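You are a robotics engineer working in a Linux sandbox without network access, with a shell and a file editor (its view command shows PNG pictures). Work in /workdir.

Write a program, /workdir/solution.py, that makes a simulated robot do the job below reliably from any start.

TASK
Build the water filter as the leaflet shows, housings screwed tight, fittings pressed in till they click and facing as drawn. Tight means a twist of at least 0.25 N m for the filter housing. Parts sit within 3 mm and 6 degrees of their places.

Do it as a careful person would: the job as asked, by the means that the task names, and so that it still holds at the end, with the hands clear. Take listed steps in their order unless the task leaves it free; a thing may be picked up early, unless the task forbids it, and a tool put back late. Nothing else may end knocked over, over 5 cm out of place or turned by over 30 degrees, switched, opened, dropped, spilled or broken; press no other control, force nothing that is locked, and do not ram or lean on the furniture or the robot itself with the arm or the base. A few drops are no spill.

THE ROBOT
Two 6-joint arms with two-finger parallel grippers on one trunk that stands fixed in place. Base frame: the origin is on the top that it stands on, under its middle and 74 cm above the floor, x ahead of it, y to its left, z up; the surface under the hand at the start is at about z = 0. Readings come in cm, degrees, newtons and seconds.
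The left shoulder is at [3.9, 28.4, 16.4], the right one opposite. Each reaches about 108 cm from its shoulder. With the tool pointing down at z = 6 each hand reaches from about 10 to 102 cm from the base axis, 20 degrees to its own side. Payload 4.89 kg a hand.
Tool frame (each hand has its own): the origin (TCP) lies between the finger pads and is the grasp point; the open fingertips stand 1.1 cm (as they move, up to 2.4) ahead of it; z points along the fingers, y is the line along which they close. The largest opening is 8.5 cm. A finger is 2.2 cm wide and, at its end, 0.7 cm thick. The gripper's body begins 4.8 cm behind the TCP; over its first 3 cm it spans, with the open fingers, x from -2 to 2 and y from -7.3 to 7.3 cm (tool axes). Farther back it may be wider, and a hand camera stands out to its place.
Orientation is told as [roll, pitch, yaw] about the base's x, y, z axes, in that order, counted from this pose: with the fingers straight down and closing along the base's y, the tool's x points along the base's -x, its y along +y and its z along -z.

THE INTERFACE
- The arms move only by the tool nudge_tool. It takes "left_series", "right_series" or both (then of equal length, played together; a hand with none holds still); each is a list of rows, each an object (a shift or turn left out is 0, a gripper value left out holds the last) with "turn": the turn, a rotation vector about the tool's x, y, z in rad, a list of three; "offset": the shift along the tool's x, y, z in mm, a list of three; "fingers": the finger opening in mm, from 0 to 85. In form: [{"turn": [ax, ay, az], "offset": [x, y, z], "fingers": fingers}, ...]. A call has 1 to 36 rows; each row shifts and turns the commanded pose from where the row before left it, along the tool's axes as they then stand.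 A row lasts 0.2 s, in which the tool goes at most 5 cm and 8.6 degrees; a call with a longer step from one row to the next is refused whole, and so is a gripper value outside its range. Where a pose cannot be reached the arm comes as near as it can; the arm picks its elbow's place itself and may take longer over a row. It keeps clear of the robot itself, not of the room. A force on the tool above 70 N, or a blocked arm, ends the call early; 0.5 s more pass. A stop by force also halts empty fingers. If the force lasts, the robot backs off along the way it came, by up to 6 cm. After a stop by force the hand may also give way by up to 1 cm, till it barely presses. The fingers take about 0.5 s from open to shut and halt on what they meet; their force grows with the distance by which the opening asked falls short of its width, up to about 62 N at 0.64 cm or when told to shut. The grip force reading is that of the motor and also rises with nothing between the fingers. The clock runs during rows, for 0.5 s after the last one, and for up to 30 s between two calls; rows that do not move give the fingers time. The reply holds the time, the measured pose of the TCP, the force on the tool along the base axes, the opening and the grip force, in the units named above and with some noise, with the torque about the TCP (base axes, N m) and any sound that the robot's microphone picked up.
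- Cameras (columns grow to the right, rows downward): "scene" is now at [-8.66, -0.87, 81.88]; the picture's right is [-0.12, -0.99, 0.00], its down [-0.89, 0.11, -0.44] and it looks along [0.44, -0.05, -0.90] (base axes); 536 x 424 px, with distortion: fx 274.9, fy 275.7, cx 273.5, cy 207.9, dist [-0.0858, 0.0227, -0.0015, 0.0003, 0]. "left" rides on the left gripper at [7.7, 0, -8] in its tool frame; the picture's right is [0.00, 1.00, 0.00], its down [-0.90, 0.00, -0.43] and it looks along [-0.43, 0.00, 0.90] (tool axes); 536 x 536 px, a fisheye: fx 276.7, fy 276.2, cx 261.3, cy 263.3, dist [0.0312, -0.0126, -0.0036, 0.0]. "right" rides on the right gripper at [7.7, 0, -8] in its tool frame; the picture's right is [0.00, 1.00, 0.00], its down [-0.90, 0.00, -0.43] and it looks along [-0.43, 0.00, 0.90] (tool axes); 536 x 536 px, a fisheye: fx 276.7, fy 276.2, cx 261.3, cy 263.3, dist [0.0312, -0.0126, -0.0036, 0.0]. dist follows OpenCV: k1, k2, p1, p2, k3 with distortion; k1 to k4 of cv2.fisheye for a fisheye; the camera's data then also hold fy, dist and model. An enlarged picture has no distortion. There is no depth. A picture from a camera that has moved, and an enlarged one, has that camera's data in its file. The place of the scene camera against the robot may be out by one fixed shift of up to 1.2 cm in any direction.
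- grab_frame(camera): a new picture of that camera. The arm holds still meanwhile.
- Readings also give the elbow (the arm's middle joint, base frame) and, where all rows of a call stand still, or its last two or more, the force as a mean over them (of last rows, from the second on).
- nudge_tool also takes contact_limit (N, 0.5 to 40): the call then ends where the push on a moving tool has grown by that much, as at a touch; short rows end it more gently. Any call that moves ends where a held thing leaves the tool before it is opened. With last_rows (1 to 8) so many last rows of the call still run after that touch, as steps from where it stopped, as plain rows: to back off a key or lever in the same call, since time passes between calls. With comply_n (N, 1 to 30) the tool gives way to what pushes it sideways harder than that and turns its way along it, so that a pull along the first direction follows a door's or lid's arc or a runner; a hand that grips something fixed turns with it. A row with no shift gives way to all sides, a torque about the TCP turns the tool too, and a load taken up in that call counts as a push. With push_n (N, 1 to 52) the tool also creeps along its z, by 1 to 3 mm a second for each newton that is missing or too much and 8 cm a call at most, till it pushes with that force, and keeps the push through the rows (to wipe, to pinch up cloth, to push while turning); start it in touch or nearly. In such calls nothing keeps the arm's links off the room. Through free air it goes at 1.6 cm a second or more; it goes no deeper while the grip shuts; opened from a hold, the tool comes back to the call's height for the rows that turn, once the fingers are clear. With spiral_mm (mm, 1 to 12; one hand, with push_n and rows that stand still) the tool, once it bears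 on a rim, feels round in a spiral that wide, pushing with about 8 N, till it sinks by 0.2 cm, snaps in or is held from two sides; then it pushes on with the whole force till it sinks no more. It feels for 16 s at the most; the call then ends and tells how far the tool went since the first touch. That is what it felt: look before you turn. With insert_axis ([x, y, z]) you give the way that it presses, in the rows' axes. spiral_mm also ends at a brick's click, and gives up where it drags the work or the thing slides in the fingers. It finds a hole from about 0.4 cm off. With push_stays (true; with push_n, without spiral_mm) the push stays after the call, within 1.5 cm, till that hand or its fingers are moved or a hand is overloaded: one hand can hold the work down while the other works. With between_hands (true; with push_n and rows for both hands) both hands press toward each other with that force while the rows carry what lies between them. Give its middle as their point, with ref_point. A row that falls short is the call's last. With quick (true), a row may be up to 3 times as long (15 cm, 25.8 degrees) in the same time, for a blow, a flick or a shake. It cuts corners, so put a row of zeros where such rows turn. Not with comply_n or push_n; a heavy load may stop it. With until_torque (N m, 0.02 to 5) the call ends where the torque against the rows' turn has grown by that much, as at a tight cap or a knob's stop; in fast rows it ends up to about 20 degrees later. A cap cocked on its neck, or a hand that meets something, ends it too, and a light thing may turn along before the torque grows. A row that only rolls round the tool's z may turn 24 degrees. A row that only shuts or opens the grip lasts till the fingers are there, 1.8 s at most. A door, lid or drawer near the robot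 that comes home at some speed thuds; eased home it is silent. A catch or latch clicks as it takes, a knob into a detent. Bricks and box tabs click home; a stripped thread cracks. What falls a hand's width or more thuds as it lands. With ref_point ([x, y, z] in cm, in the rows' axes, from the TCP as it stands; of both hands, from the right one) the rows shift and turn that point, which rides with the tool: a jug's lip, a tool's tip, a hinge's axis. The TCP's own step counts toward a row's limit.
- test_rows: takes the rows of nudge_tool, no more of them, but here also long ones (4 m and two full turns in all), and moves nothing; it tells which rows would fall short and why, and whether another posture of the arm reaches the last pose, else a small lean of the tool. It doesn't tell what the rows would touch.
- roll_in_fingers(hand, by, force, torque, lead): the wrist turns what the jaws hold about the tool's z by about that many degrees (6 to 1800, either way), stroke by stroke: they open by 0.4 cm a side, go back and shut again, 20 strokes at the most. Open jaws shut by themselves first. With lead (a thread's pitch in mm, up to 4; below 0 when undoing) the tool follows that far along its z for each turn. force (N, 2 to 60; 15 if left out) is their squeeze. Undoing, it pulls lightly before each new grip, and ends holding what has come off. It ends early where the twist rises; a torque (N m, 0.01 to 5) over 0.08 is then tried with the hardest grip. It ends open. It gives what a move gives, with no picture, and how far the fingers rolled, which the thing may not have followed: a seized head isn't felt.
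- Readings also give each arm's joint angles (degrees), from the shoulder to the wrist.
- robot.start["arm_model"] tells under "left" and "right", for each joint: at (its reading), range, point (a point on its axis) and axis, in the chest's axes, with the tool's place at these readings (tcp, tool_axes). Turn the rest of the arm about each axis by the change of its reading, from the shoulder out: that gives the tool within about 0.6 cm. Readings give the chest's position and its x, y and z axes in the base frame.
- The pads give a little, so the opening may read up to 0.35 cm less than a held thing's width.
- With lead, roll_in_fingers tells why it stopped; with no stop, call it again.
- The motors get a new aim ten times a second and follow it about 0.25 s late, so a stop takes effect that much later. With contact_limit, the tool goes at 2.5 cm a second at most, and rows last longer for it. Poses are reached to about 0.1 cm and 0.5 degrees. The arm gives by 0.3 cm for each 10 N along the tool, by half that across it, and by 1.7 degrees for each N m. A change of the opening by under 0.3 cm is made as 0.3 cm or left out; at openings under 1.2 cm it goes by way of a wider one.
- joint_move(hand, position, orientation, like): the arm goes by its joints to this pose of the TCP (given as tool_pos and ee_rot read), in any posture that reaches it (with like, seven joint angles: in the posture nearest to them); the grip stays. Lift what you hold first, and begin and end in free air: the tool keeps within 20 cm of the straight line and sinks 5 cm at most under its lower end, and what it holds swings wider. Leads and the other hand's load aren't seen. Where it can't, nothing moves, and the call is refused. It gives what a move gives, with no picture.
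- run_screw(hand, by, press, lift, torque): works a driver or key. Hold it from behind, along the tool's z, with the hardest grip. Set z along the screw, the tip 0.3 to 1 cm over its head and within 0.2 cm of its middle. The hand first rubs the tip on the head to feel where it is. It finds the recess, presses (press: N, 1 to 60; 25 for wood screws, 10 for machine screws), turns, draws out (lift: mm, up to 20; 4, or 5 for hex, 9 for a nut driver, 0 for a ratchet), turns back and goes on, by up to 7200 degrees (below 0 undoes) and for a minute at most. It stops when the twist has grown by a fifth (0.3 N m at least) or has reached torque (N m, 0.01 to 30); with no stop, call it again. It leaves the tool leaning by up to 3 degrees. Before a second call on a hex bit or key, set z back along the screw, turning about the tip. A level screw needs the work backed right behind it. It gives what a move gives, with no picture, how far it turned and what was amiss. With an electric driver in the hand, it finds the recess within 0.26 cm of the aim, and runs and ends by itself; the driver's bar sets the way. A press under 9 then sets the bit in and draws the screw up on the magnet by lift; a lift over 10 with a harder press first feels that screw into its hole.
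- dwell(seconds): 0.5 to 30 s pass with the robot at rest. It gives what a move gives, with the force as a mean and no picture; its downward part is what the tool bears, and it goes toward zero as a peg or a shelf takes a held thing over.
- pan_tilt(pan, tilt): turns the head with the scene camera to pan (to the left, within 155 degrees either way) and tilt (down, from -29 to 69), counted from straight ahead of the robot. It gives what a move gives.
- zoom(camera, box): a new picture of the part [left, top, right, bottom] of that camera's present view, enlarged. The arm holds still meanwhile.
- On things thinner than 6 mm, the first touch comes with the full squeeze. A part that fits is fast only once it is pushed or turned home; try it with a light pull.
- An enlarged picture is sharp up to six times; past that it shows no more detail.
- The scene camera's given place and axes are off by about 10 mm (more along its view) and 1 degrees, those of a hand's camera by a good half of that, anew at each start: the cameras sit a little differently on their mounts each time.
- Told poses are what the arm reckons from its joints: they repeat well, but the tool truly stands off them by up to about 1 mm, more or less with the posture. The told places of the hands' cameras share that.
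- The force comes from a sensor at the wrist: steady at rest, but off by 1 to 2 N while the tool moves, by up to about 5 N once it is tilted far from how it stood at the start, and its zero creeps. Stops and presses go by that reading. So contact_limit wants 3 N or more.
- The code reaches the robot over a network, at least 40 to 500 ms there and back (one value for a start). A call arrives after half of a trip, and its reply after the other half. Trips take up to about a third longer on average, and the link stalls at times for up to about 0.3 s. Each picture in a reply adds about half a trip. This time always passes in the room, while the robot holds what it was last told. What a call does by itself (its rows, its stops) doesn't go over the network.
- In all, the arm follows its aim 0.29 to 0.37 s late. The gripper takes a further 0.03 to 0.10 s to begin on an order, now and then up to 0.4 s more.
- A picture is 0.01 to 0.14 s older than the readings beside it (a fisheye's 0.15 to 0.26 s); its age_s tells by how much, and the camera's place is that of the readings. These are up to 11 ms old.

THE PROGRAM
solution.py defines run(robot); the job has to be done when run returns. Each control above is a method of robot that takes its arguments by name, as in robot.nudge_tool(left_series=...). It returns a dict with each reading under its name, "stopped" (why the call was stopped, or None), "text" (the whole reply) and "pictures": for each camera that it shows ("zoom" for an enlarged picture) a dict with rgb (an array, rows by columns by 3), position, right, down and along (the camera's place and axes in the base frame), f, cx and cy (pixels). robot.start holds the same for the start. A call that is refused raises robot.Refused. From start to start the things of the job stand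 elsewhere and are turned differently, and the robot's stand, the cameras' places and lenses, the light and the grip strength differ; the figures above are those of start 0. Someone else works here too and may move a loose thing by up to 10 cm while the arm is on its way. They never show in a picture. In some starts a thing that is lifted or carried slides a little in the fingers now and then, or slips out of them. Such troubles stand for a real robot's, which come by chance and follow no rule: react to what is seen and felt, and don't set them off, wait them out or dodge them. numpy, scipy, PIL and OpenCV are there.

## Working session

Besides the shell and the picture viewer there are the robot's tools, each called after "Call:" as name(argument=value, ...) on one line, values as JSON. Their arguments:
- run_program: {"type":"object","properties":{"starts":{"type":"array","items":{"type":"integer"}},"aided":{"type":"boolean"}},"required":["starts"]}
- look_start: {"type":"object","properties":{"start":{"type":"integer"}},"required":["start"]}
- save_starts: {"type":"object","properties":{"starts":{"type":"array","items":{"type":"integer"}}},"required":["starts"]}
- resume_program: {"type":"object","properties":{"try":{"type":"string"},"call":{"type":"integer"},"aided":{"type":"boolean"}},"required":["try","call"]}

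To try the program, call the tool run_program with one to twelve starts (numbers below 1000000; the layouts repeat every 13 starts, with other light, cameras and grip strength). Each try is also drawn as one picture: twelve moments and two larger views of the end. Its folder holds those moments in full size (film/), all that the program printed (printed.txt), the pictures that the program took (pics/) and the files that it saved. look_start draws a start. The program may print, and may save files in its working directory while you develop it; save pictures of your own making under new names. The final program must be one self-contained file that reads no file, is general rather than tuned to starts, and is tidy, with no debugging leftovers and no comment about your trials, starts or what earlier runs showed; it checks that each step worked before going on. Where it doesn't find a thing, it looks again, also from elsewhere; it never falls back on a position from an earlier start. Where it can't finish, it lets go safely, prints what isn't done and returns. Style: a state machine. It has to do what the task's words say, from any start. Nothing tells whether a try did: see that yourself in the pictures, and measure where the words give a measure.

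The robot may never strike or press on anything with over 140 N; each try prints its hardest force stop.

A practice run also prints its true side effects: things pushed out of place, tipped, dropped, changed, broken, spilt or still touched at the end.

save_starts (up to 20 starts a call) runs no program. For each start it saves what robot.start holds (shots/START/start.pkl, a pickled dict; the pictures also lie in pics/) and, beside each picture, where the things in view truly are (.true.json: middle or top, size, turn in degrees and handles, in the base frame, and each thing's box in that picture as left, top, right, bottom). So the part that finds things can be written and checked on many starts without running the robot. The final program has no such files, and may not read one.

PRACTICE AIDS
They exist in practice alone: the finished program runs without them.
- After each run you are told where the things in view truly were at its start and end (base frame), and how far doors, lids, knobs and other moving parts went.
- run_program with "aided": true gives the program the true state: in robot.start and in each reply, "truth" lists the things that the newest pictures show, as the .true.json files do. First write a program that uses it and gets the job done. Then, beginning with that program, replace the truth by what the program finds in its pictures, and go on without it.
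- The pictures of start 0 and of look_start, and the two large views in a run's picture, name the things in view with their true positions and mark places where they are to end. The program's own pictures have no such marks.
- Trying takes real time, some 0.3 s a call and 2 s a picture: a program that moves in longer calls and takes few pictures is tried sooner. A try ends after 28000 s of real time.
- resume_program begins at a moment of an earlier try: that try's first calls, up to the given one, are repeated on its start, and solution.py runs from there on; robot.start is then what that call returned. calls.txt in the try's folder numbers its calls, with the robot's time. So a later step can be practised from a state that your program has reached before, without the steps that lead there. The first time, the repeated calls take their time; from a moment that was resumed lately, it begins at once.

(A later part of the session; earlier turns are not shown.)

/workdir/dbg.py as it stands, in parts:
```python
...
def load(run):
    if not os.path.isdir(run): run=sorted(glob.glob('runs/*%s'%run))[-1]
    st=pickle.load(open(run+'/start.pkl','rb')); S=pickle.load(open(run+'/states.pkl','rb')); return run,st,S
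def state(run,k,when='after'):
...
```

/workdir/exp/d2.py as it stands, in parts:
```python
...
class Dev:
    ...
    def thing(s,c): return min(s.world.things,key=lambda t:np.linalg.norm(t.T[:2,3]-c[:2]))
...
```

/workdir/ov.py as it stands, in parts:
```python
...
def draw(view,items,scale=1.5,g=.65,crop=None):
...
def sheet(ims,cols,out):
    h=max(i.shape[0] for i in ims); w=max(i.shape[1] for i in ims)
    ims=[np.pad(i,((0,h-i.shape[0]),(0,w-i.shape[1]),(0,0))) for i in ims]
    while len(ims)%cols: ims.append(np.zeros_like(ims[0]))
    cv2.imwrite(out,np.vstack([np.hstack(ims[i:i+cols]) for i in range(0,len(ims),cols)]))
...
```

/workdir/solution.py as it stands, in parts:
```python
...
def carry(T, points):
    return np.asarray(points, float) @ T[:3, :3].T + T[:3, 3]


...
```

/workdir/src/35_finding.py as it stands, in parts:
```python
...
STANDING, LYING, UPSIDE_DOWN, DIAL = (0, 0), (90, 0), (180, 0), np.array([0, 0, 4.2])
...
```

```bash
cd /workdir && cat src/60_plan.py; cat exp/dev.py exp/lim.py; cat dbg.py; cat sm.sh; cat ed.py
```

```text
# ------------------------------------------------------------------- choosing grasps and places

STEEPEST, LIFT, LET_GO = 72, 3.2, 0.7
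MOVE_COST, GUESS = 1.0, 0.2
ANY_LEAN, BITES = (0, 15, 30, 38, 45, 52, 60, 75, 90), (0.15, 0.4, 0.8, 1.2)


def pinch(point, closing, width, line, leans=ANY_LEAN, bites=BITES, cost=0.0):
    """Where the pads may bear on a part: along the line through the point. The tool leans from the
    part's axis by one of the leans, and its fingertips pass the point by one of the bites."""
    return np.array(point, float), closing, width, line, leans, bites, cost


PINCHES = {
    GASKET: [pinch((0, 2.32, 0.35), Y, 0.72, 0.15 * Z, [0], [0.24])],
    CARTRIDGE: [pinch((0, 0, z), Y, 3.3, 1.3 * Z, cost=cost) for z, cost in ((7.2, 0), (5.5, 0.1))],
    PLUG: [pinch((0, 0, 1.75), Y, 1.58, 0.55 * Z, bites=(0.0, 0.2, 0.45)),
           pinch((0, 0, 0.95), Y, 2.98, 0.15 * Z, (0, 30, 45, 60, 75, 90, 105, 120, 135, 150, 180), (0.25, 0.5), 0.3)],
    HOUSING: [pinch((0, 0, z), Y, 5.3, 1.3 * Z, leans, cost=cost) for z, leans, cost in
              ((8.2, ANY_LEAN, 0), (6.0, ANY_LEAN, 0.1), (1.5, (120, 135, 150), 0.3))],
    GAUGE: [pinch(DIAL, X, 1.7, 1.2 * Z, (0, 15, 30, 50, 70), (0.4, 0.9)), pinch(DIAL, Y, 3.78, 0.8 * X, cost=0.2),
            *(pinch(DIAL, turn(X, slant) @ Y, 3.78, 0.8 * X, (45, 60, 75, 90), (0.15, 0.6), 0.4) for slant in (-50, -25, 25, 50)),
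            pinch((0, 0, 3.05), Z, 6.09, 0.3 * Y, (0, 15, 30, 45, 135, 150, 165, 180), (0.3, 0.55), 0.5),
            pinch((0, 0, 1.15), Y, 1.32, 0.6 * Z, (60, 75, 90, 105, 120), (0.3, 0.55), 0.6)],
    ELBOW: [pinch((0, 0, 2.9), Y, 2.0, 1.0 * Z, ANY_LEAN + (105, 120)),
            pinch((0, 0, 2.0), Y, 2.0, 0.8 * Z, (135, 150, 180), (0.3, 0.6), 0.2),
            pinch((1.04, 0, 3.03), X, 4.08, 0.55 * Z, ANY_LEAN + (105, 120), (0.25, 0.5), 0.2),
            pinch((0, 0, 1.5), X, 2.0, 0.3 * Z, (60, 75, 90, 105, 120), (0.3, 0.6), 0.4),
            pinch((2.2, 0, 3.03), Z, 1.58, 0.6 * X, (45, 60, 75, 90), (0.3, 0.6), 0.4),
            pinch((0, 0, 2.1), Z, 4.2, 0.4 * Y, (45, 60, 75, 90, 105, 120, 135), (0.3, 0.6), 0.4)],
    KNOB: [pinch((0, 0, 1.2), Y, 2.44, 0.65 * Z, bites=(0.15, 0.4, 0.65)),
           pinch((0, 0, 0.7), Y, 2.44, 0.65 * Z, (120, 135, 150, 180), (0.15, 0.4))],
    COLLAR: [pinch((0, 0, 0.55), Y, 3.3, 0.4 * Z, (0, 10, 20, 45, 60, 75), (0.15, 0.35))],
    SPOUT: [pinch((0.55, 0, 13.15), Y, 1.0, 1.2 * Z, (0, 15), [1.2]),
            *(pinch((0, 0, z), X, 1.0, 1.3 * Z, (45, 60, 90), cost=0.5) for z in (7, 9.5))]}


class Grasp:
    """The tool's pose in a part's frame, the width between the pads there, how poor the hold is,
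    and how far back along its axis the hand is clear of the part."""

    _known = {}

    def __init__(self, G, width, cost=0.0, approach=3.0):
        self.G, self.width, self.cost, self.approach = G, width, cost, approach

    @classmethod
    def all_of(cls, kind):
        if kind.shape not in cls._known:
            cls._known[kind.shape] = [grasp for each in PINCHES[kind.shape] for grasp in cls.of_pinch(kind, *each)]
        return cls._known[kind.shape]

    @classmethod
    def of_pinch(cls, kind, point, closing, width, line, leans, bites, cost):
        body = np.vstack([kind.shape.skin()[:, :3], kind.shape.creases()[:, :3]])
        contact, length = point + np.linspace(-1, 1, 21)[:, None] * line, 2 * np.linalg.norm(line)
        leans = sorted({sign * lean for lean in leans for sign in ([1] if kind.is_round else [1, -1])})
        upright, tip = unit(cross(closing, cross(closing, Z)) if closing[2] < 1 else -X), fingertip(width)
        for lean, bite, side, y in itertools.product(leans, bites, (0, -0.55, 0.55), (closing, -closing)):
            z = turn(closing, lean) @ upright
            G = pose(point + side * cross(y, z) + (bite - tip) * z, np.array([cross(y, z), y, z]).T)
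            touching, part = carry(inverse(G), contact), carry(inverse(G), body)
            held = length * np.mean((np.abs(touching[:, 0]) < 0.95) & (touching[:, 2] < tip - 0.05))
            if ((lean or not side) and held >= min(0.65, 0.75 * length)
                    and Gripper.at(width + 0.4).shape.distance(part).min() > 0.13):
                yield cls(G, width, cost + 0.5 * max(0, 1 - held / min(length, 2.0)) + 0.2 * abs(side),
                          max(3.0, tip + 0.8 - part[np.abs(part[:, 0]) < 1.6, 2].min()))

    def askew(self):
        """Poorer grasps close to this one. A loose part turns to fit the pads as they shut."""
        tips = np.array([0, 0, fingertip(self.width) - 0.3])
        return [Grasp(self.G @ backed(pivoted(np.eye(4), turn(X, a) @ turn(Z, b), tips), back), self.width + 0.1,
                      self.cost + 0.6 + 0.02 * (abs(a) + abs(b)) + back, self.approach)
                for a, b, back in itertools.product((-12, 0, 12), (-12, 0, 12), (0, 0.25)) if a or b or back]


class Seat:
    """A place for a part, on the base, a board or the table.

    The part meets the seat's mouth at the height `mouth` over its place. It has to come down straight
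    from the height `shaft` on, and comes to rest at the height `landing`. `fit` tells what then makes it
    fast: 'hook' (and press), 'push', 'click' or 'screw'."""

    def __init__(self, name, kind, support, T, mouth, shaft=0.0, landing=0.0, fit=None, any_yaw=False, cost=0.0):
        self.name, self.kind, self.support, self.T = name, KINDS[kind], support, T
        self.mouth, self.shaft, self.landing, self.fit = mouth, max(shaft, mouth), landing, fit
        self.any_yaw, self.cost = any_yaw, cost

    def frame(self, world):
        return {'base': world.base, 'table': np.eye(4), **world.boards}[self.support]

    def poses(self):
        """The poses on the support, differing in more than a round part's spin, that put a part in this seat."""
        if not self.any_yaw or (self.kind.is_round and tilt(self.T) < 1):
            return self.T[None]
        middle = pose(self.T[:3, 3] if tilt(self.T) < 1 else carry(self.T, self.kind.shape.centre))
        return middle @ SPINS[::2] @ inverse(middle) @ self.T


def assembly():
    """The seats in the base, in the leaflet's order."""
    def stage(kind, z, mouth, **more):
        return [Seat(f'{kind.format(colour)} at the {colour} dot', kind.format(colour), 'base', pose((x, 0, z)), mouth, **more)
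                for colour, x in STAGES.items()]

    def fitting(kind, port, z, mouth, yaw=0, fit='click'):
        return [Seat(kind, kind, 'base', flat_pose(*PORTS[port], yaw, z), mouth, fit=fit)]

    return (stage('gasket', SLAB_TOP, 1.8, landing=2.0, fit='hook') + stage('{} cartridge', SLAB_TOP, 1.8)
            + stage('plug', 10.9, 0.8, fit='push') + stage('housing', 3.68, 1.32, shaft=9.6, landing=0.95, fit='screw')
            + fitting('gauge', 'gauge', 3.4, 1.2, -90) + fitting('elbow', 'elbow', 3.4, 1.2, 180)
            + fitting('knob', 'knob', 3.84, 1.21) + fitting('collar', 'spout', SLAB_TOP, 1.4, fit=None)
            + fitting('spout', 'spout', 3.4, 1.2))


HOLDERS = [Seat('holder', kind, side, pose(place), mouth, any_yaw=True) for kind, side, place, mouth in (
    ('plug', 'left', (-0.2, -7.8, 1.2), 0.8), ('plug', 'left', (-0.2, 0, 1.2), 0.8), ('plug', 'left', (-0.2, 7.8, 1.2), 0.8),
    ('elbow', 'right', (-7.8, 6, 1.4), 1.2), ('gauge', 'right', (-7.8, 0, 1.4), 1.2), ('spout', 'right', (-0.5, 6.8, 1.4), 1.2))]
STEADY = {  # how a part may be left on the table: (tilt, spin, cost)
    GASKET: [(0, 0, 0)], COLLAR: [(0, 0, 0)], PLUG: [(41, 0, 0.2), (122, 0, 0.2)],
    **dict.fromkeys((CARTRIDGE, HOUSING, KNOB), [(0, 0, 0), (90, 0, 0.8)]),
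    GAUGE: [(90, 0, 0), (90, 180, 0)], ELBOW: [(90, 90, 0), (90, -90, 0)], SPOUT: [(90, 90, 0), (90, -90, 0)]}


def roomy_places(world, thing):
    """Up to four points on the table with room for the thing and a hand."""
    places = grid((22, -42), (52, 42), 2, 1.0)
    room = gaps(np.pad(places, ((0, 0), (0, 1))), world.bodies(thing) + world.room, 9, table=False)
    found = []
    for k in np.argsort(0.08 * np.linalg.norm(places - (40, 0, 0), axis=1) - room):
        if room[k] > min(thing.kind.shape.size + 0.5, 7) and all(np.linalg.norm(places[k] - old) > 11 for old in found):
            found.append(places[k] * (1, 1, 0))
    return found[:4]


def stopovers(world, thing):
    """Seats in which a part may be set down for a new grasp: free holders, and roomy places on the table."""
    kind, taken = thing.kind, [other.body for other in world.things if other is not thing]
    seats = [seat for seat in HOLDERS if seat.kind is kind and clash((kind.shape, seat.frame(world) @ seat.T), taken) < 0.02]
    return seats + [Seat('table', kind.name, 'table', shifted(kind.resting(turn(Y, lean) @ turn(Z, spin)), place), 0.0,
                         any_yaw=True, cost=cost)
                    for place in roomy_places(world, thing) for lean, spin, cost in STEADY[kind.shape]]


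def topplings(world, thing):
    """Seats on the table in which a part leans so far from how it now lies that it will fall into another rest."""
    leans = [thing.kind.resting(turn(turn(Z, way) @ X, 60) @ thing.T[:3, :3]) for way in range(0, 360, 45)]
    return [Seat('table', thing.kind.name, 'table', shifted(T, place), 0.0, any_yaw=True)
            for place in roomy_places(world, thing)[:2] for T in leans]


class Move:
    """How a hand takes a thing, which stands at `source`, and in which pose on a seat's support it leaves it."""

    def __init__(self, cost, hand, grasp, source, opening, seat, target):
        self.cost, self.hand, self.grasp, self.source, self.opening = cost, hand, grasp, source, opening
        self.seat, self.target = seat, target


def lean_cost(downward):
    """What it costs to lean the tool, from the downward share of its axis."""
    lean = np.degrees(np.arccos(np.clip(downward, -1, 1)))
    return np.where(lean < STEEPEST, 0.5 * (lean / 40) ** 2, np.inf)


def crowding(poses, opening, bodies):
    """How badly the gripper is hemmed in at each pose; infinite where it would touch something."""
    gripper = Gripper.at(opening)
    free = gaps(posed(gripper.balls, poses), bodies, 1.5)
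    short = np.clip(1 - free / np.where(gripper.on_pad, 0.5, 1.2), 0, None)
    cost = 1.2 * short.max(axis=1) ** 2 + 0.02 * (short ** 2).sum(axis=1)
    return np.where((free > np.where(gripper.on_pad, 0.06, 0.25)).all(axis=1), cost, np.inf)


def station(hand, thing, stances, grasp, spare, rise, shunned=()):
    """The best of a thing's stances in which to take or leave it: (cost, index); the index is None if none will do.

    The hand comes or goes along its own axis when open by `spare`, and straight up by `rise` when shut."""
    bodies, poses = hand.world.bodies(thing) + hand.world.room, stances @ grasp.G
    cost = lean_cost(-poses[:, 2, 2]) + 0.0008 * np.degrees(np.arccos(np.clip(poses[:, :3, 0] @ hand.aim[:3, 0], -1, 1)))
    for P in shunned:
        cost += 1.5 * (np.abs(poses[:, :3, :3] - P[:3, :3]).max(axis=(1, 2)) < 0.45)
    for k in np.flatnonzero(np.isfinite(cost)):
        cost[k] += np.inf if hand.joints(poses[k]) is None else 0
    worst = np.zeros(len(poses))
    for more, back, up in ((spare, 0, 0), (0, 0, 0), (spare, grasp.approach / 2, 0), (spare, grasp.approach, 0),
                           (0, 0, rise / 3), (0, 0, 2 * rise / 3), (0, 0, rise)):
        left = np.flatnonzero(np.isfinite(cost + worst))
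        if len(left):
            moved = [raised(backed(P, back), up) for P in poses[left]]
            worst[left] = np.maximum(worst[left], crowding(moved, grasp.width + more, bodies))
    for k in np.argsort(cost + worst):
        if not np.isfinite(cost[k] + worst[k]):
            break
        if hand.can_take([poses[k], backed(poses[k], grasp.approach), raised(poses[k], rise)]):
            return cost[k] + worst[k], k
    return np.inf, None


def askew_grasps(world, thing):
    """The askew grasps that have the most room round a hemmed-in thing."""
    stances, bodies, offers = thing.kind.stances(thing.T), world.bodies(thing) + world.room, []
    for grasp in Grasp.all_of(thing.kind):
        steep = stances[(stances @ grasp.G)[:, 2, 2] < -0.6]
        offers += [(near.cost + crowding(steep @ near.G, near.width + LET_GO, bodies).min(), near)
                   for near in (grasp.askew() if len(steep) else ())]
    return [grasp for cost, grasp in sorted(offers, key=lambda offer: offer[0])[:120] if np.isfinite(cost)]


class Planner:
    """Finds the cheapest chain of up to three moves that brings a thing to one of the goal seats.

    A table holds the cost of every hold (hand, grasp) at every stop (seat, stances); stop 0 is where
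    the thing is. It starts with guesses, and only the entries on the best chain are worked out."""

    def __init__(self, hands, thing, goals, more_grasps=(), in_hand=None):
        self.thing, self.world, kind = thing, hands[0].world, thing.kind
        self.holds = [in_hand] * bool(in_hand) + list(itertools.product(hands, [*Grasp.all_of(kind), *more_grasps]))
        self.stops = [(None, kind.stances(thing.T))] + [(seat, seat.frame(self.world) @ kind.stances(T))
                                                        for seat in goals + stopovers(self.world, thing) for T in seat.poses()]
        self.is_goal = np.array([seat in goals for seat, _ in self.stops])
        self.fees = np.array([seat.cost if seat else np.inf for seat, _ in self.stops])
        self.dues = np.array([grasp.cost + MOVE_COST + 0.3 * (hand.outward * thing.centre[1] < 0) for hand, grasp in self.holds])
        axes = np.array([grasp.G[:3, 2] for _, grasp in self.holds])
        balls = np.vstack([posed(Gripper.at(grasp.width).balls, [grasp.G]) for _, grasp in self.holds])

        @functools.lru_cache(None)
        def guess(*upward):
            above_table = (balls @ np.r_[upward[:3], -1]).min(axis=1) + upward[3] > 0
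            return np.where(above_table, lean_cost(-axes @ upward[:3]) + GUESS, np.inf)

        self.table = np.array([np.min([guess(*T[2].round(4)) for T in stances], axis=0) for _, stances in self.stops]).T
        self.worked = {}
        if in_hand:
            self.table[:, 0] = np.inf
            self.table[0, 0], self.worked[0, 0] = 0, (0, 0)

    def best_chain(self):
        """The cost of the chain that looks best, and its entries (hold, stop), two for each move."""
        onward, layers = np.where(self.is_goal, self.fees, np.inf), []
        for _ in range(3):
            holding = (self.table + onward).min(axis=1) + self.dues
            layers.append((onward, holding))
            onward = np.where(self.is_goal, 0, (self.table + holding[:, None]).min(axis=0)) + self.fees
        chain, stop = [], 0
        for onward, holding in reversed(layers):
            if not self.is_goal[stop]:
                hold = (self.table[:, stop] + holding).argmin()
                chain += [(hold, stop), (hold, (self.table[hold] + onward).argmin())]
                stop = chain[-1][1]
        return (self.table[:, 0] + layers[-1][1]).min(), chain

    def work_out(self, hold, stop):
        (hand, grasp), (seat, stances) = self.holds[hold], self.stops[stop]
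        rise, landing = (seat.shaft - seat.landing + 1.5, seat.landing) if seat else (LIFT, 0)
        best = (np.inf, None, None)
        for spare, penalty in [(LET_GO, 0)] if seat and seat.support == 'base' else [(1.6, 0), (LET_GO, 0.3)]:
            if best[0] > self.table[hold, stop] - GUESS + penalty:
                cost, index = station(hand, self.thing, pose(Z * landing) @ stances, grasp, spare, rise,
                                      () if seat else self.thing.failed)
                best = min(best, (cost + penalty, index, spare), key=lambda entry: entry[0])
        self.table[hold, stop], self.worked[hold, stop] = best[0], best[1:]

    def first_move(self, dearest=np.inf):
        """The first move of the best chain, or None if there is no chain that costs less than `dearest`."""
        for _ in range(12000):
            cost, chain = self.best_chain()
            if cost >= dearest:
                break
            guessed = [entry for entry in chain[:1] + chain[::-1] if entry not in self.worked]
            if not guessed:
                (hand, grasp), (seat, targets) = self.holds[chain[0][0]], self.stops[chain[1][1]]
                (source, spare), (target, _) = self.worked[chain[0]], self.worked[chain[1]]
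                return Move(cost, hand, grasp, self.stops[0][1][source], grasp.width + spare, seat,
                            inverse(seat.frame(self.world)) @ targets[target])
            self.work_out(*guessed[0])
        return None




# ================================================================= development wrapper (not in the final file)
import pickle, time, traceback, os, functools
np.set_printoptions(suppress=True, precision=2, linewidth=200)
_LOG = open('log.txt', 'w'); _CALLS = open('detail.txt', 'w'); _S = dict(n=0, pics=[], truth=None, t=0.0, k=0)
def log(*a, detail=False):
    line = ' '.join(str(x) for x in a)
    for f in ([_CALLS] if detail else [_CALLS, _LOG]): f.write(line + '\n'); f.flush()
def showT(T): return '%s t%.1f y%.0f' % (T[:3, 3].round(2), tilt(T), np.degrees(np.arctan2(T[1, 0], T[0, 0])))
WORDS = {'gasket': 'gasket', 'white cartridge': 'white filter', 'black cartridge': 'black', 'green cartridge': 'green', 'plug': 'plug', 'housing': 'housing', 'gauge': 'gauge', 'elbow': 'elbow', 'knob': 'knob', 'collar': 'collar', 'spout': 'spout'}
def versus(kind, T):
    c = carry(T, kind.shape.centre)
    tt = [t for t in _S['truth'] or [] if WORDS[kind.name] in t['name'] and (kind.name == 'collar' or 'collar' not in t['name'])]
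    if not tt: return ''
    t = min(tt, key=lambda t: np.linalg.norm(c - t['centre']))
    return '| true %s t%s y%s err %s' % (t['centre'], t.get('tilt'), t.get('yaw'), (c - t['centre']).round(2))
def base_versus(T):
    tt = [t for t in _S['truth'] or [] if 'base' in t['name']]
    return '| true %s y%s' % (tt[0]['centre'][:2], tt[0]['yaw']) if tt else ''

_call = Link.call
def _logged(self, tool, **k):
    _S['n'] += 1
    r = _call(self, tool, **k)
    if r.get('truth'): _S['truth'] = r['truth']
    _S['t'] = r.get('time_s', _S['t'])
    side = 'left' if 'left_series' in k or k.get('camera') == 'left' else 'right'
    if tool == 'nudge_tool':
        rows = k[side + '_series']
        log('   #%d %s %s n%d %s f%s -> %s %s w%.2f g%.0f F%s M%s %s %s' % (_S['n'], tool[:5], side[0], len(rows), {a: b for a, b in k.items() if 'series' not in a and a != 'insert_axis'} or '', rows[-1].get('fingers', ''),
            r[side + '_tool_pos'], r[side + '_ee_rot'], r[side + '_grip_width'], r[side + '_grip_force'], r[side + '_force'], r[side + '_wrist_torque'], r['stopped'] or '', r.get('heard') or ''), detail=True)
        if r.get('heard'): log('      heard', r['heard'], '#%d' % _S['n'])
    elif tool == 'zoom':
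        os.makedirs('my', exist_ok=True); cv2.imwrite('my/%04d.jpg' % _S['n'], r['pictures']['zoom']['rgb'][..., ::-1], [cv2.IMWRITE_JPEG_QUALITY, 97, cv2.IMWRITE_JPEG_SAMPLING_FACTOR, cv2.IMWRITE_JPEG_SAMPLING_FACTOR_444])
        _S['pics'].append(dict(n=_S['n'], cam=k['camera'], pic={a: b for a, b in r['pictures']['zoom'].items() if a != 'rgb'}, readings={a: b for a, b in self.readings.items() if a not in ('pictures', 'text')}))
        log('   #%d zoom %s %s' % (_S['n'], k['camera'], k['box']), detail=True)
    elif tool == 'test_rows' and 'fall short' in r['text']: log('   #%d test_rows: %s' % (_S['n'], r['text'][:300]))
    return r
Link.call = _logged

def snapshot(b):
    w = b.world
    return dict(base=w.base, leaflet=w.leaflet, boards=dict(w.boards), todo=len(b.todo), n=_S['n'], hand=b.hand.side, attempts=b.attempts,
                things=[(t.kind.name, t.T, t.score, [s.name for s in assembly()].index(t.seat.name) if t.seat else None, t.turned) for t in w.things],
                thing=w.things.index(b.thing) if b.thing in w.things else None, cams={h.side: (h.camera.fix, h.camera.white) for h in b.hands})

def probe(cls, name, report):
    f = getattr(cls, name) if cls else globals()[name]
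    @functools.wraps(f)
    def g(*a, **k):
        t0 = time.process_time(); r = f(*a, **k)
        text = report(r, *a, **k)
        if text: log('     ', name, text, '(%.1fs)' % (time.process_time() - t0) if time.process_time() - t0 > 2 else '')
        return r
    setattr(cls, name, g) if cls else globals().__setitem__(name, g)

probe(None, 'calibrate', lambda r, cam, *a: '%s q%.2f base %s %s fix %s %s' % (cam.name, r[1], showT(r[0]), base_versus(r[0]), cam.fix[:3, 3].round(2), turn_vector(cam.fix[:3, :3]).round(2)))
probe(None, 'detect', lambda r, wanted, *a: '%s any=%s' % ([k.name for k in wanted] if len(wanted) < 5 else 'all', a[2:3]) + ''.join('\n          %s %.2f %s %s' % (t.kind.name, t.score, showT(t.T), versus(t.kind, t.T)) for t in r))
probe(Builder, 'review', lambda r, b, v: r and 'GONE ' + str([(t.kind.name, t.centre.round(1)) for t in r]))
probe(Builder, 'follow_base', lambda r, b, v: '%s %.2f %s %s' % (r, agreement(BASE, b.world.base, v, [t.body for t in b.world.things], reach=.08)[0], showT(b.world.base), base_versus(b.world.base)))
probe(Builder, 'measure_grip', lambda r, b, v: '%.2f d%s r%s w%.2f at %s %s' % (b.thing.kind.likeness(b.thing.T, [v], ()), (b.hand.grip @ b.move.grasp.G)[:3, 3].round(2) * 0 + (b.hand.grip - inverse(b.move.grasp.G))[:3, 3].round(2), turn_vector((b.hand.grip @ b.move.grasp.G)[:3, :3]).round(1), b.hand.width, showT(b.thing.T), versus(b.thing.kind, b.thing.T)))
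probe(Planner, 'first_move', lambda r, p, *a: '%s n%d ' % (p.thing.kind.name, len(p.worked)) + ('%.2f %s w%.2f gcost%.2f lean%.0f open%.1f -> %s lean%.0f' % (r.cost, r.hand.side, r.grasp.width, r.grasp.cost, 180 - tilt(r.source @ r.grasp.G), r.opening, r.seat.name, 180 - tilt(r.target @ r.grasp.G)) if r else 'None'))
probe(Builder, 'release', lambda r, b: 'at %s %s' % (showT(b.thing.T), 'height %.2f' % (b.thing.T - b.move.seat.frame(b.world) @ b.move.target)[2, 3]))
probe(Builder, 'press', lambda r, b: 'pressed %s' % b.thing.pressed)
probe(Hand, 'way_out', lambda r, h, *a: 'n%d' % len(r))
probe(Builder, 'tighten', lambda r, b: '%s turned %.0f' % (r, b.thing.turned))
probe(Builder, 'wrench', lambda r, b: '%s %s' % (r[0].side, r[1:]))
_fit = fit
def fit(shape, T, views, reaches, slack, others=(), tint=None, axes=None):
    r = _fit(shape, T, views, reaches, slack, others, tint, axes)
    caller = traceback.extract_stack(limit=2)[0].name
    if caller in ('pick', 'align', 'press', 'screw'):
        kind = [k for k in KINDS.values() if k.shape is shape]
        log('      fit in', caller, 'moved', (carry(r, shape.centre) - carry(T, shape.centre)).round(2), turn_vector(r[:3, :3] @ T[:3, :3].T).round(1), 'agree %.2f vis %.2f' % agreement(shape, r, views, others, tint),
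            '%.2f %s' % (_S['b'].thing.kind.likeness(r, views, others), versus(_S['b'].thing.kind, r)) if caller in ('pick', 'screw') else '')
    return r

def run(robot):
    t0 = time.time(); state = 'overview'
    if robot.start['time_s'] > 0:
        folder, k = open('/workdir/resume.txt').read().split()
        first, now = pickle.load(open(folder + '/start.pkl', 'rb')), robot.start
        snap = pickle.load(open(folder + '/states.pkl', 'rb'))[int(k)]; state, snap = snap['next'], snap['after']
        pickle.dump(first, open('start.pkl', 'wb'))
        import types
        b = Builder(types.SimpleNamespace(start=first)); b.link.robot = robot; w = b.world; _S['n'] = snap['n']
        b.link.readings = robot.dwell(seconds=0.5); _S['n'] += 1
        w.base, w.leaflet, w.boards = snap['base'], snap['leaflet'], snap['boards']; w.set_room(); seats = b.todo; b.todo = seats[len(seats) - snap['todo']:]
        for name, T, score, seat, turned in snap['things']:
            t = Thing(KINDS[name], T, score); t.seat = None if seat is None else seats[seat]; t.turned = turned; w.things.append(t)
        b.thing = None if snap['thing'] is None else w.things[snap['thing']]
        for h in b.hands:
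            h.camera.fix, h.camera.white = snap['cams'][h.side]; h.aim = h.T
            if h.side == snap['hand']: b.hand = h
    else:
        pickle.dump(dict(robot.start), open('start.pkl', 'wb')); b = Builder(robot); _S['truth'] = robot.start.get('truth')
    _S['b'] = b; states = []; state = getattr(b, state); limits = dict(STOP_AT=None, MAX_TROUBLE=99, MAX_TIME=5400)
    limits.update(globals().get('DEV', {})); troubles = 0
    try:
        while state:
            name, before, c0 = state.__name__, snapshot(b), time.process_time(); _S['pics'] = []
            log('[%d] %s #%d t%.0f real%.0f %s' % (len(states), name, _S['n'], _S['t'], time.time() - t0, b.seat.name if b.todo else ''))
            try:
                state = state()
            except Trouble as trouble:
                log('  !!! TROUBLE', trouble); troubles += 1
                state = b.recover
            finally:
                states.append(dict(name=name, before=before, after=snapshot(b), pics=_S['pics'], next=state and state.__name__))
                pickle.dump(states, open('states.pkl', 'wb'))
            if name == 'inspect' and b.thing and states[-1]['pics']: log('      seen %.2f %s off %s %s' % (b.thing.score, showT(b.thing.T), (b.thing.T - b.world.base @ b.seat.T)[:3, 3].round(2), versus(b.thing.kind, b.thing.T)))
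            if name == 'overview': log('      base', showT(b.world.base), base_versus(b.world.base)) if b.world.base is not None else 0
            if (b.todo and name == 'accept' and b.seat.name == limits['STOP_AT']) or troubles > limits['MAX_TROUBLE'] or time.time() - t0 > limits['MAX_TIME']:
                log('STOP'); break
    except Exception:
        log(traceback.format_exc()); print(traceback.format_exc()[-600:])
    log('END todo', len(b.todo), 'troubles', troubles, 't%.0f real%.0f' % (_S['t'], time.time() - t0))
    print('END todo', len(b.todo), 'troubles', troubles, 'real %.0f' % (time.time() - t0))
DEV=dict(MAX_TROUBLE=8,MAX_TIME=7000)
# offline: rebuild views and world of a state of a run
from ov import *
import types
def load(run):
    if not os.path.isdir(run): run=sorted(glob.glob('runs/*%s'%run))[-1]
    st=pickle.load(open(run+'/start.pkl','rb')); S=pickle.load(open(run+'/states.pkl','rb')); return run,st,S
def state(run,k,when='after'):
    run,st,S=load(run); b=Builder(types.SimpleNamespace(start=st,Refused=KeyError)); w=b.world; snap=S[k][when]; seats=b.todo; b.todo=seats[len(seats)-snap['todo']:]
    w.base,w.leaflet,w.boards=snap['base'],snap['leaflet'],snap['boards']
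    if w.boards: w.set_room()
    for name,T,score,seat,turned in snap['things']:
        t=Thing(KINDS[name],T,score); t.seat=None if seat is None else seats[seat]; t.turned=turned; w.things.append(t)
    b.thing=None if snap['thing'] is None else w.things[snap['thing']]
    H={h.side:h for h in b.hands}; b.hand=H[snap['hand']]; V=[]
    for h in b.hands: h.camera.fix,h.camera.white=S[k]['after']['cams'][h.side]
    for p in S[k]['pics']:
        b.link.readings=p['readings']; f=run+'/my/%04d.jpg'%p['n']
        cam=H[p['cam']].camera if p['cam'] in H else Camera('scene',st['pictures']['scene'])
        v=View(cam,dict(p['pic'],rgb=cv2.imread(f)[...,::-1].copy()),b.hands[0].pieces()+b.hands[1].pieces()); v.n=p['n']; v.truth=p['readings'].get('truth')
        if p['cam'] in H: v.tool=H[p['cam']].T; v.w=H[p['cam']].width
        V.append(v)
    for h in b.hands: h.aim=h.T
    return b,V
if __name__=='__main__':
    ims=[]
    for a in sys.argv[2:]:
        b,V=state(sys.argv[1],int(a))
        for v in V:
            im=draw(v,[] if os.environ.get('RAW') else [t.body+((0,0,255) if t is b.thing else (0,255,255),) for t in b.world.things]+[(BASE,b.world.base,(0,255,0))],float(os.environ.get('S',.9)))
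            cv2.putText(im,'[%s] #%d'%(a,v.n),(3,16),0,.5,(255,255,0),1); ims.append(im)
    sheet(ims,min(len(ims),int(os.environ.get('C',3))),'v/a.png')
#!/bin/bash
# compact summary of a run folder: state sequence per seat, troubles
for d in "$@"; do echo "== $d"; python3 - $d <<'P'
import sys,re
seat=None; line=''; A={'choose':'c','locate':'l','pick':'P','bring':'b','align':'a','insert':'I','hook':'H','inspect':'i','press':'R','screw':'S','accept':'.','recover':'!','seek':'s','survey':'V','overview':'O','finish':'F','push':'u','release':'r'}
out=[]
for l in open(sys.argv[1]+'/log.txt'):
    m=re.match(r'\[(\d+)\] (\w+) #(\d+) t(\d+) real(\d+) ?(.*)',l)
    if m:
        if m[6]!=seat: seat=m[6]; out.append(' %s[%s]:'%(''.join(w[:3] for w in seat.split()[:1])+(seat.split()[-2][0] if 'dot' in seat else ''),m[1]))
        out.append(A.get(m[2],'<'+m[2]+'>')); k=m[1]
    elif 'TROUBLE' in l: out.append('{%s %s}'%(k,l.split('TROUBLE')[1].strip()[:70]))
    elif 'GONE' in l: out.append('{%s GONE}'%k)
    elif 'heard' in l and 'snap' not in l: out.append('{%s}'%l.strip())
    elif l.startswith('END') or 'Error' in l: out.append(' '+l.strip())
print(''.join(out))
P
done
def sub(p,*pairs):
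    import glob
    p=glob.glob('/workdir/src/%s*'%p)[0] if p[:2].isdigit() else p; s=open(p).read()
    for a,b in zip(pairs[::2],pairs[1::2]):
        assert a in s,(p,a); s=s.replace(a,b)
    open(p,'w').write(s)
def between(p,a,b,new):
    import glob
    p=glob.glob('/workdir/src/%s*'%p)[0] if p[:2].isdigit() else p; s=open(p).read()
    i=s.index(a); j=s.index(b,i) if b else len(s); open(p,'w').write(s[:i]+new+s[j:])
```

```bash
cd /workdir && cat ov.py | head -50; grep -n -A12 -E "^\[(138|145|152)\]" runs/030_start53/log.txt | cut -c1-220 | head -70; RAW=1 S=0.8 C=3 python3 dbg.py 030_start53 138 145 152
```

```text
# offline helpers: load the program's modules, draw overlays
import glob,pickle,time,json,os,sys
for _f in sorted(glob.glob('/workdir/src/*.py')): exec(compile(open(_f).read(),_f,'exec'))
def draw(view,items,scale=1.5,g=.65,crop=None):
    im=view.rgb[...,::-1]; im=(255*np.clip(im/np.percentile(im,99.7),0,1)**g).astype(np.uint8)
    o=np.zeros(2)
    if crop is not None:
        u=view.project(np.array(crop[0],float)); h=crop[1]/2*view.f/np.linalg.norm(view.eye-crop[0]); scale=crop[2]/2/h; o=u-h
        im=cv2.warpAffine(im,np.array([[scale,0,-o[0]*scale],[0,scale,-o[1]*scale]]),(crop[2],crop[2]),flags=cv2.INTER_CUBIC)
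    else:
        im=cv2.warpAffine(im,np.array([[scale,0,0],[0,scale,0.]]),(int(im.shape[1]*scale),int(im.shape[0]*scale)),flags=cv2.INTER_CUBIC)
    for it in items:
        ol=Outline(view,it[0],it[1])
        for u,s in zip(view.project(carry(it[1],ol.points)),ol.side):
            cv2.circle(im,tuple(np.round((u-o)*scale*8).astype(int)),8,(it[2] if len(it)>2 else (0,0,255) if s else (0,255,255)),-1,cv2.LINE_AA,3)
    return im
def sheet(ims,cols,out):
    h=max(i.shape[0] for i in ims); w=max(i.shape[1] for i in ims)
    ims=[np.pad(i,((0,h-i.shape[0]),(0,w-i.shape[1]),(0,0))) for i in ims]
    while len(ims)%cols: ims.append(np.zeros_like(ims[0]))
    cv2.imwrite(out,np.vstack([np.hstack(ims[i:i+cols]) for i in range(0,len(ims),cols)]))
def show(T): return '%s tilt %.1f yaw %.1f'%(T[:3,3].round(2),angle(T[:3,2],Z),np.degrees(np.arctan2(T[1,0],T[0,0])))
np.set_printoptions(suppress=True,precision=3,linewidth=170)
382:[138] locate #654 t1039 real1480 gauge
383-      detect ['gauge'] any=(False,)
384-          gauge 0.87 [ 33.61 -39.45   1.84] t90.7 y171 | true [31.1, -37.6, 1.9] t90 y-127.0 err [ 0.09  0.   -0.1 ] (3.5s)
385-[139] pick #663 t1050 real1492 gauge
386-      first_move gauge n669 6.17 left w3.78 gcost0.52 lean1 open5.4 -> table lean0 (2.3s)
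387-      way_out n5 
388-      way_out n3 
389-   #667 test_rows: left hand would fall short: row 29 (row 29: the arm would meet the robot's body; short by 1.1 cm and 1.0 degrees; another posture of the arm reaches the last pose)
390-      way_out n4 
391-      way_out n3 
392-      fit in pick moved [ 0.01  0.11 -0.  ] [-0.   0.  -0.2] agree 0.88 vis 0.73 0.64 | true [31.1, -37.6, 1.9] t90 y-127.0 err [ 0.1   0.12 -0.1 ]
393-      measure_grip 0.65 d[-0.05  0.07  0.  ] r[-0.2  0.2  0.1] w3.80 at [ 33.72 -39.27   5.01] t90.5 y-163 | true [31.2, -37.5, 5.1] t90 y-128.0 err [ 0.11  0.09 -0.12] 
394-[140] bring #676 t1079 real1514 gauge
--
404:[145] locate #685 t1102 real1534 gauge
405-      detect ['gauge'] any=(False,)
406-          gauge 0.78 [48.93 -8.25  0.83] t89.8 y-126 | true [45.8, -8.1, 0.9] t90 y-90.0 err [ 0.09 -0.14 -0.05] (3.5s)
407-[146] pick #696 t1115 real1547 gauge
408-      first_move gauge n62 3.46 left w3.78 gcost0.52 lean30 open5.4 -> gauge lean60 
409-      way_out n3 
410-      way_out n3 
411-      fit in pick moved [0.1  0.29 0.  ] [ 0.  -0.  -0.1] agree 0.89 vis 1.00 0.62 | true [45.8, -8.1, 0.9] t90 y-90.0 err [ 0.19  0.14 -0.05]
412-      measure_grip 0.59 d[-0.19  0.08 -0.08] r[ 0.3 -1.6  0.2] w3.80 at [49.27 -7.91  4.13] t91.5 y-12 | true [46.0, -8.0, 4.1] t90 y-90.0 err [ 0.23  0.12 -0.05] 
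413-[147] bring #709 t1142 real1566 gauge
414-      first_move gauge n471 4.83 left w3.78 gcost0.00 lean30 open3.8 -> table lean28 (2.2s)
415-      way_out n3 
416-      way_out n3 
--
423:[152] locate #719 t1167 real1588 gauge
424-      detect ['gauge'] any=(False,)
425-          gauge 0.79 [19.5   6.53  0.99] t91.7 y5 | true [22.1, 8.0, 0.9] t90 y120.0 err [0.04 0.05 0.  ] (3.5s)
426-[153] pick #728 t1178 real1601 gauge
427-      first_move gauge n164 4.48 right w3.78 gcost0.72 lean46 open5.4 -> gauge lean63 
428-      fit in pick moved [ 0.07 -0.05 -0.  ] [0.  0.  0.1] agree 0.90 vis 1.00 0.65 | true [22.1, 8.0, 0.9] t90 y120.0 err [0.11 0.   0.  ]
429-      measure_grip 0.62 d[ 0.05 -0.07  0.06] r[-0.1 -0.1 -0. ] w3.80 at [19.53  6.39  4.17] t91.8 y7 | true [22.1, 8.0, 4.1] t90 y120.0 err [ 0.06 -0.08 -0.03] 
430-[154] bring #740 t1209 real1620 gauge
431-      first_move gauge n2 2.81 right w3.78 gcost0.00 lean46 open3.8 -> gauge lean63 
432-      way_out n3 
433-      way_out n3 
434-      measure_grip 0.64 d[-0.06 -0.02  0.05] r[-0.  -0.3 -0. ] w3.80 at [44.65  5.68 15.19] t0.1 y128 | true [44.6, 5.8, 18.2] t2 y37.0 err [ 0.05 -0.13  0.04] 
435-      follow_base True 0.81 [31.7  -1.35  0.  ] t0.0 y-142 | true [31.7, -1.2] y-142.0 
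```

View /workdir/v/a.png

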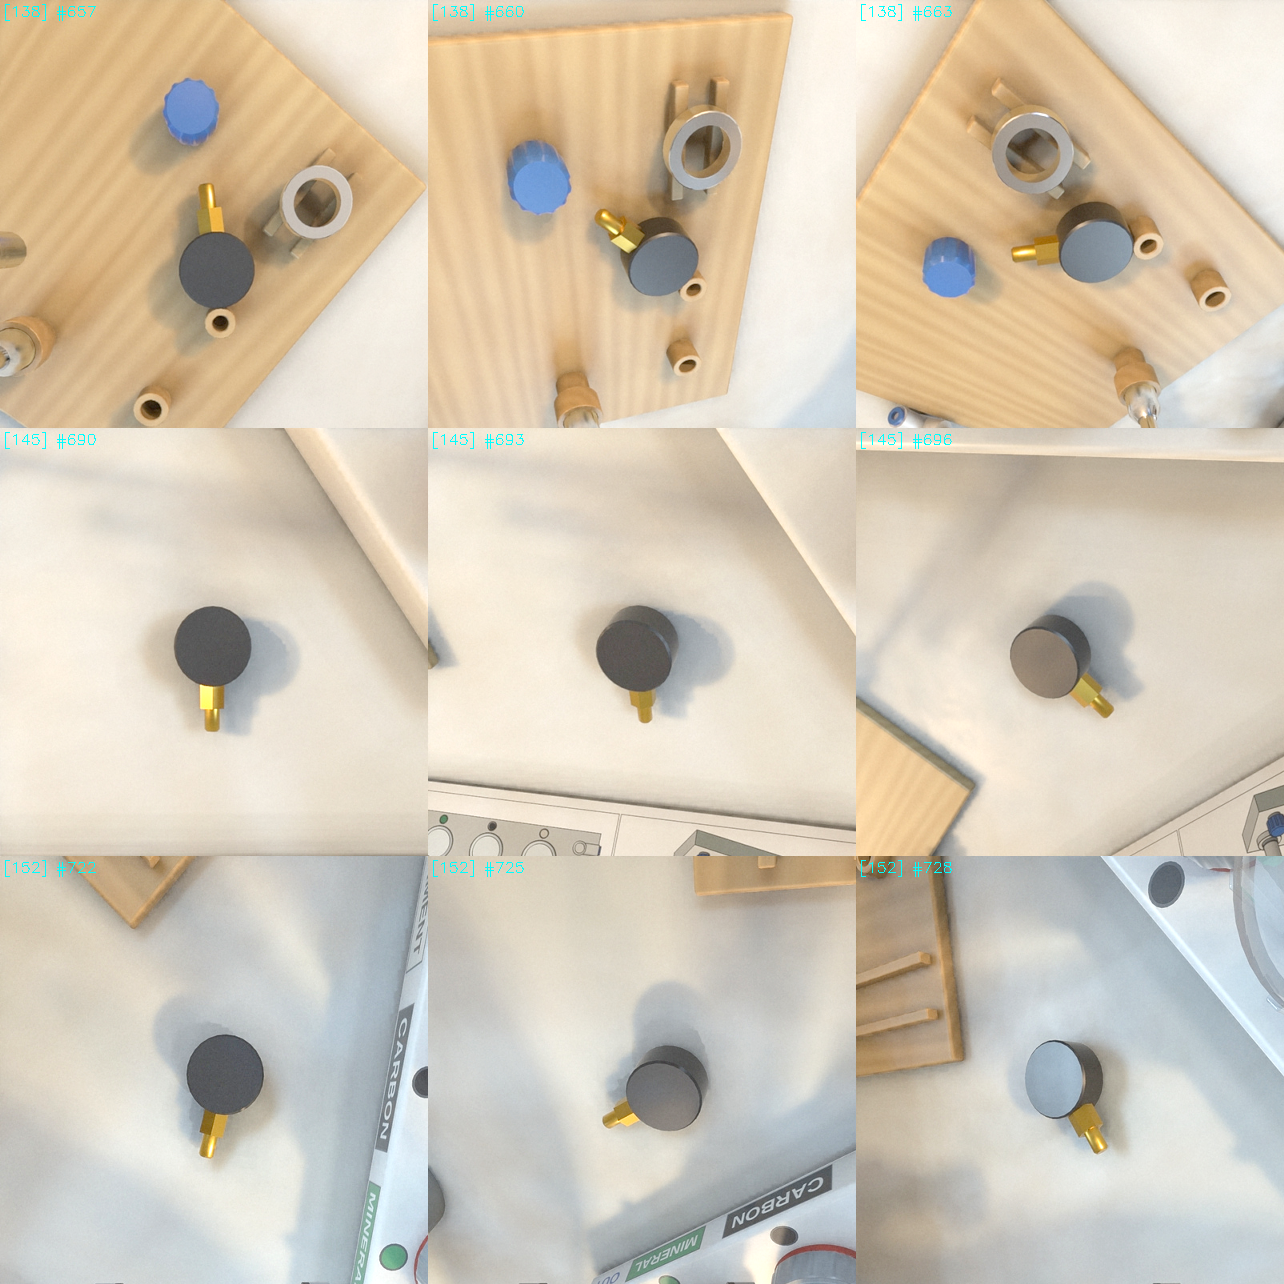

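```bash
cd /workdir && cat > t40.py <<'E'
from dbg import *
# collect all views with the gauge from runs (locate states etc.)
out=[]
for run in sorted(glob.glob('runs/0[23]*_start*')):
    if not os.path.exists(run+'/states.pkl'): continue
    try: S=pickle.load(open(run+'/states.pkl','rb'))
    except Exception as e: continue
    ks=[k for k,s in enumerate(S) if s['name'] in('locate',) and s['after']['thing'] is not None and s['after']['things'][s['after']['thing']][0]=='gauge' and s['pics']]
    if ks: print(run,ks)
    for k in ks: out.append((run,k))
pickle.dump(out,open('cache/gauge_locates.pkl','wb'))
ims=[]
for run,k in out:
    try: b,V=state(run,k)
    except Exception as e: print(run,e); continue
    for v in V:
        im=draw(v,[],crop=(carry(b.thing.T,DIAL),6,150),g=1); cv2.putText(im,'%s %d'%(run[-2:],k),(2,12),0,.4,(0,255,255),1); ims.append(im)
print(len(ims)); sheet(ims,9,'v/a.png')
E
python3 t40.py
```

```text
runs/028_start0 [111, 119]
runs/028_start2 [140, 147, 153]
runs/030_start53 [138, 145, 152]
runs/030_start57 [128, 135]
runs/030_start58 [142, 149]
runs/030_start61 [124, 131]
runs/030_start62 [136, 143]
45
```

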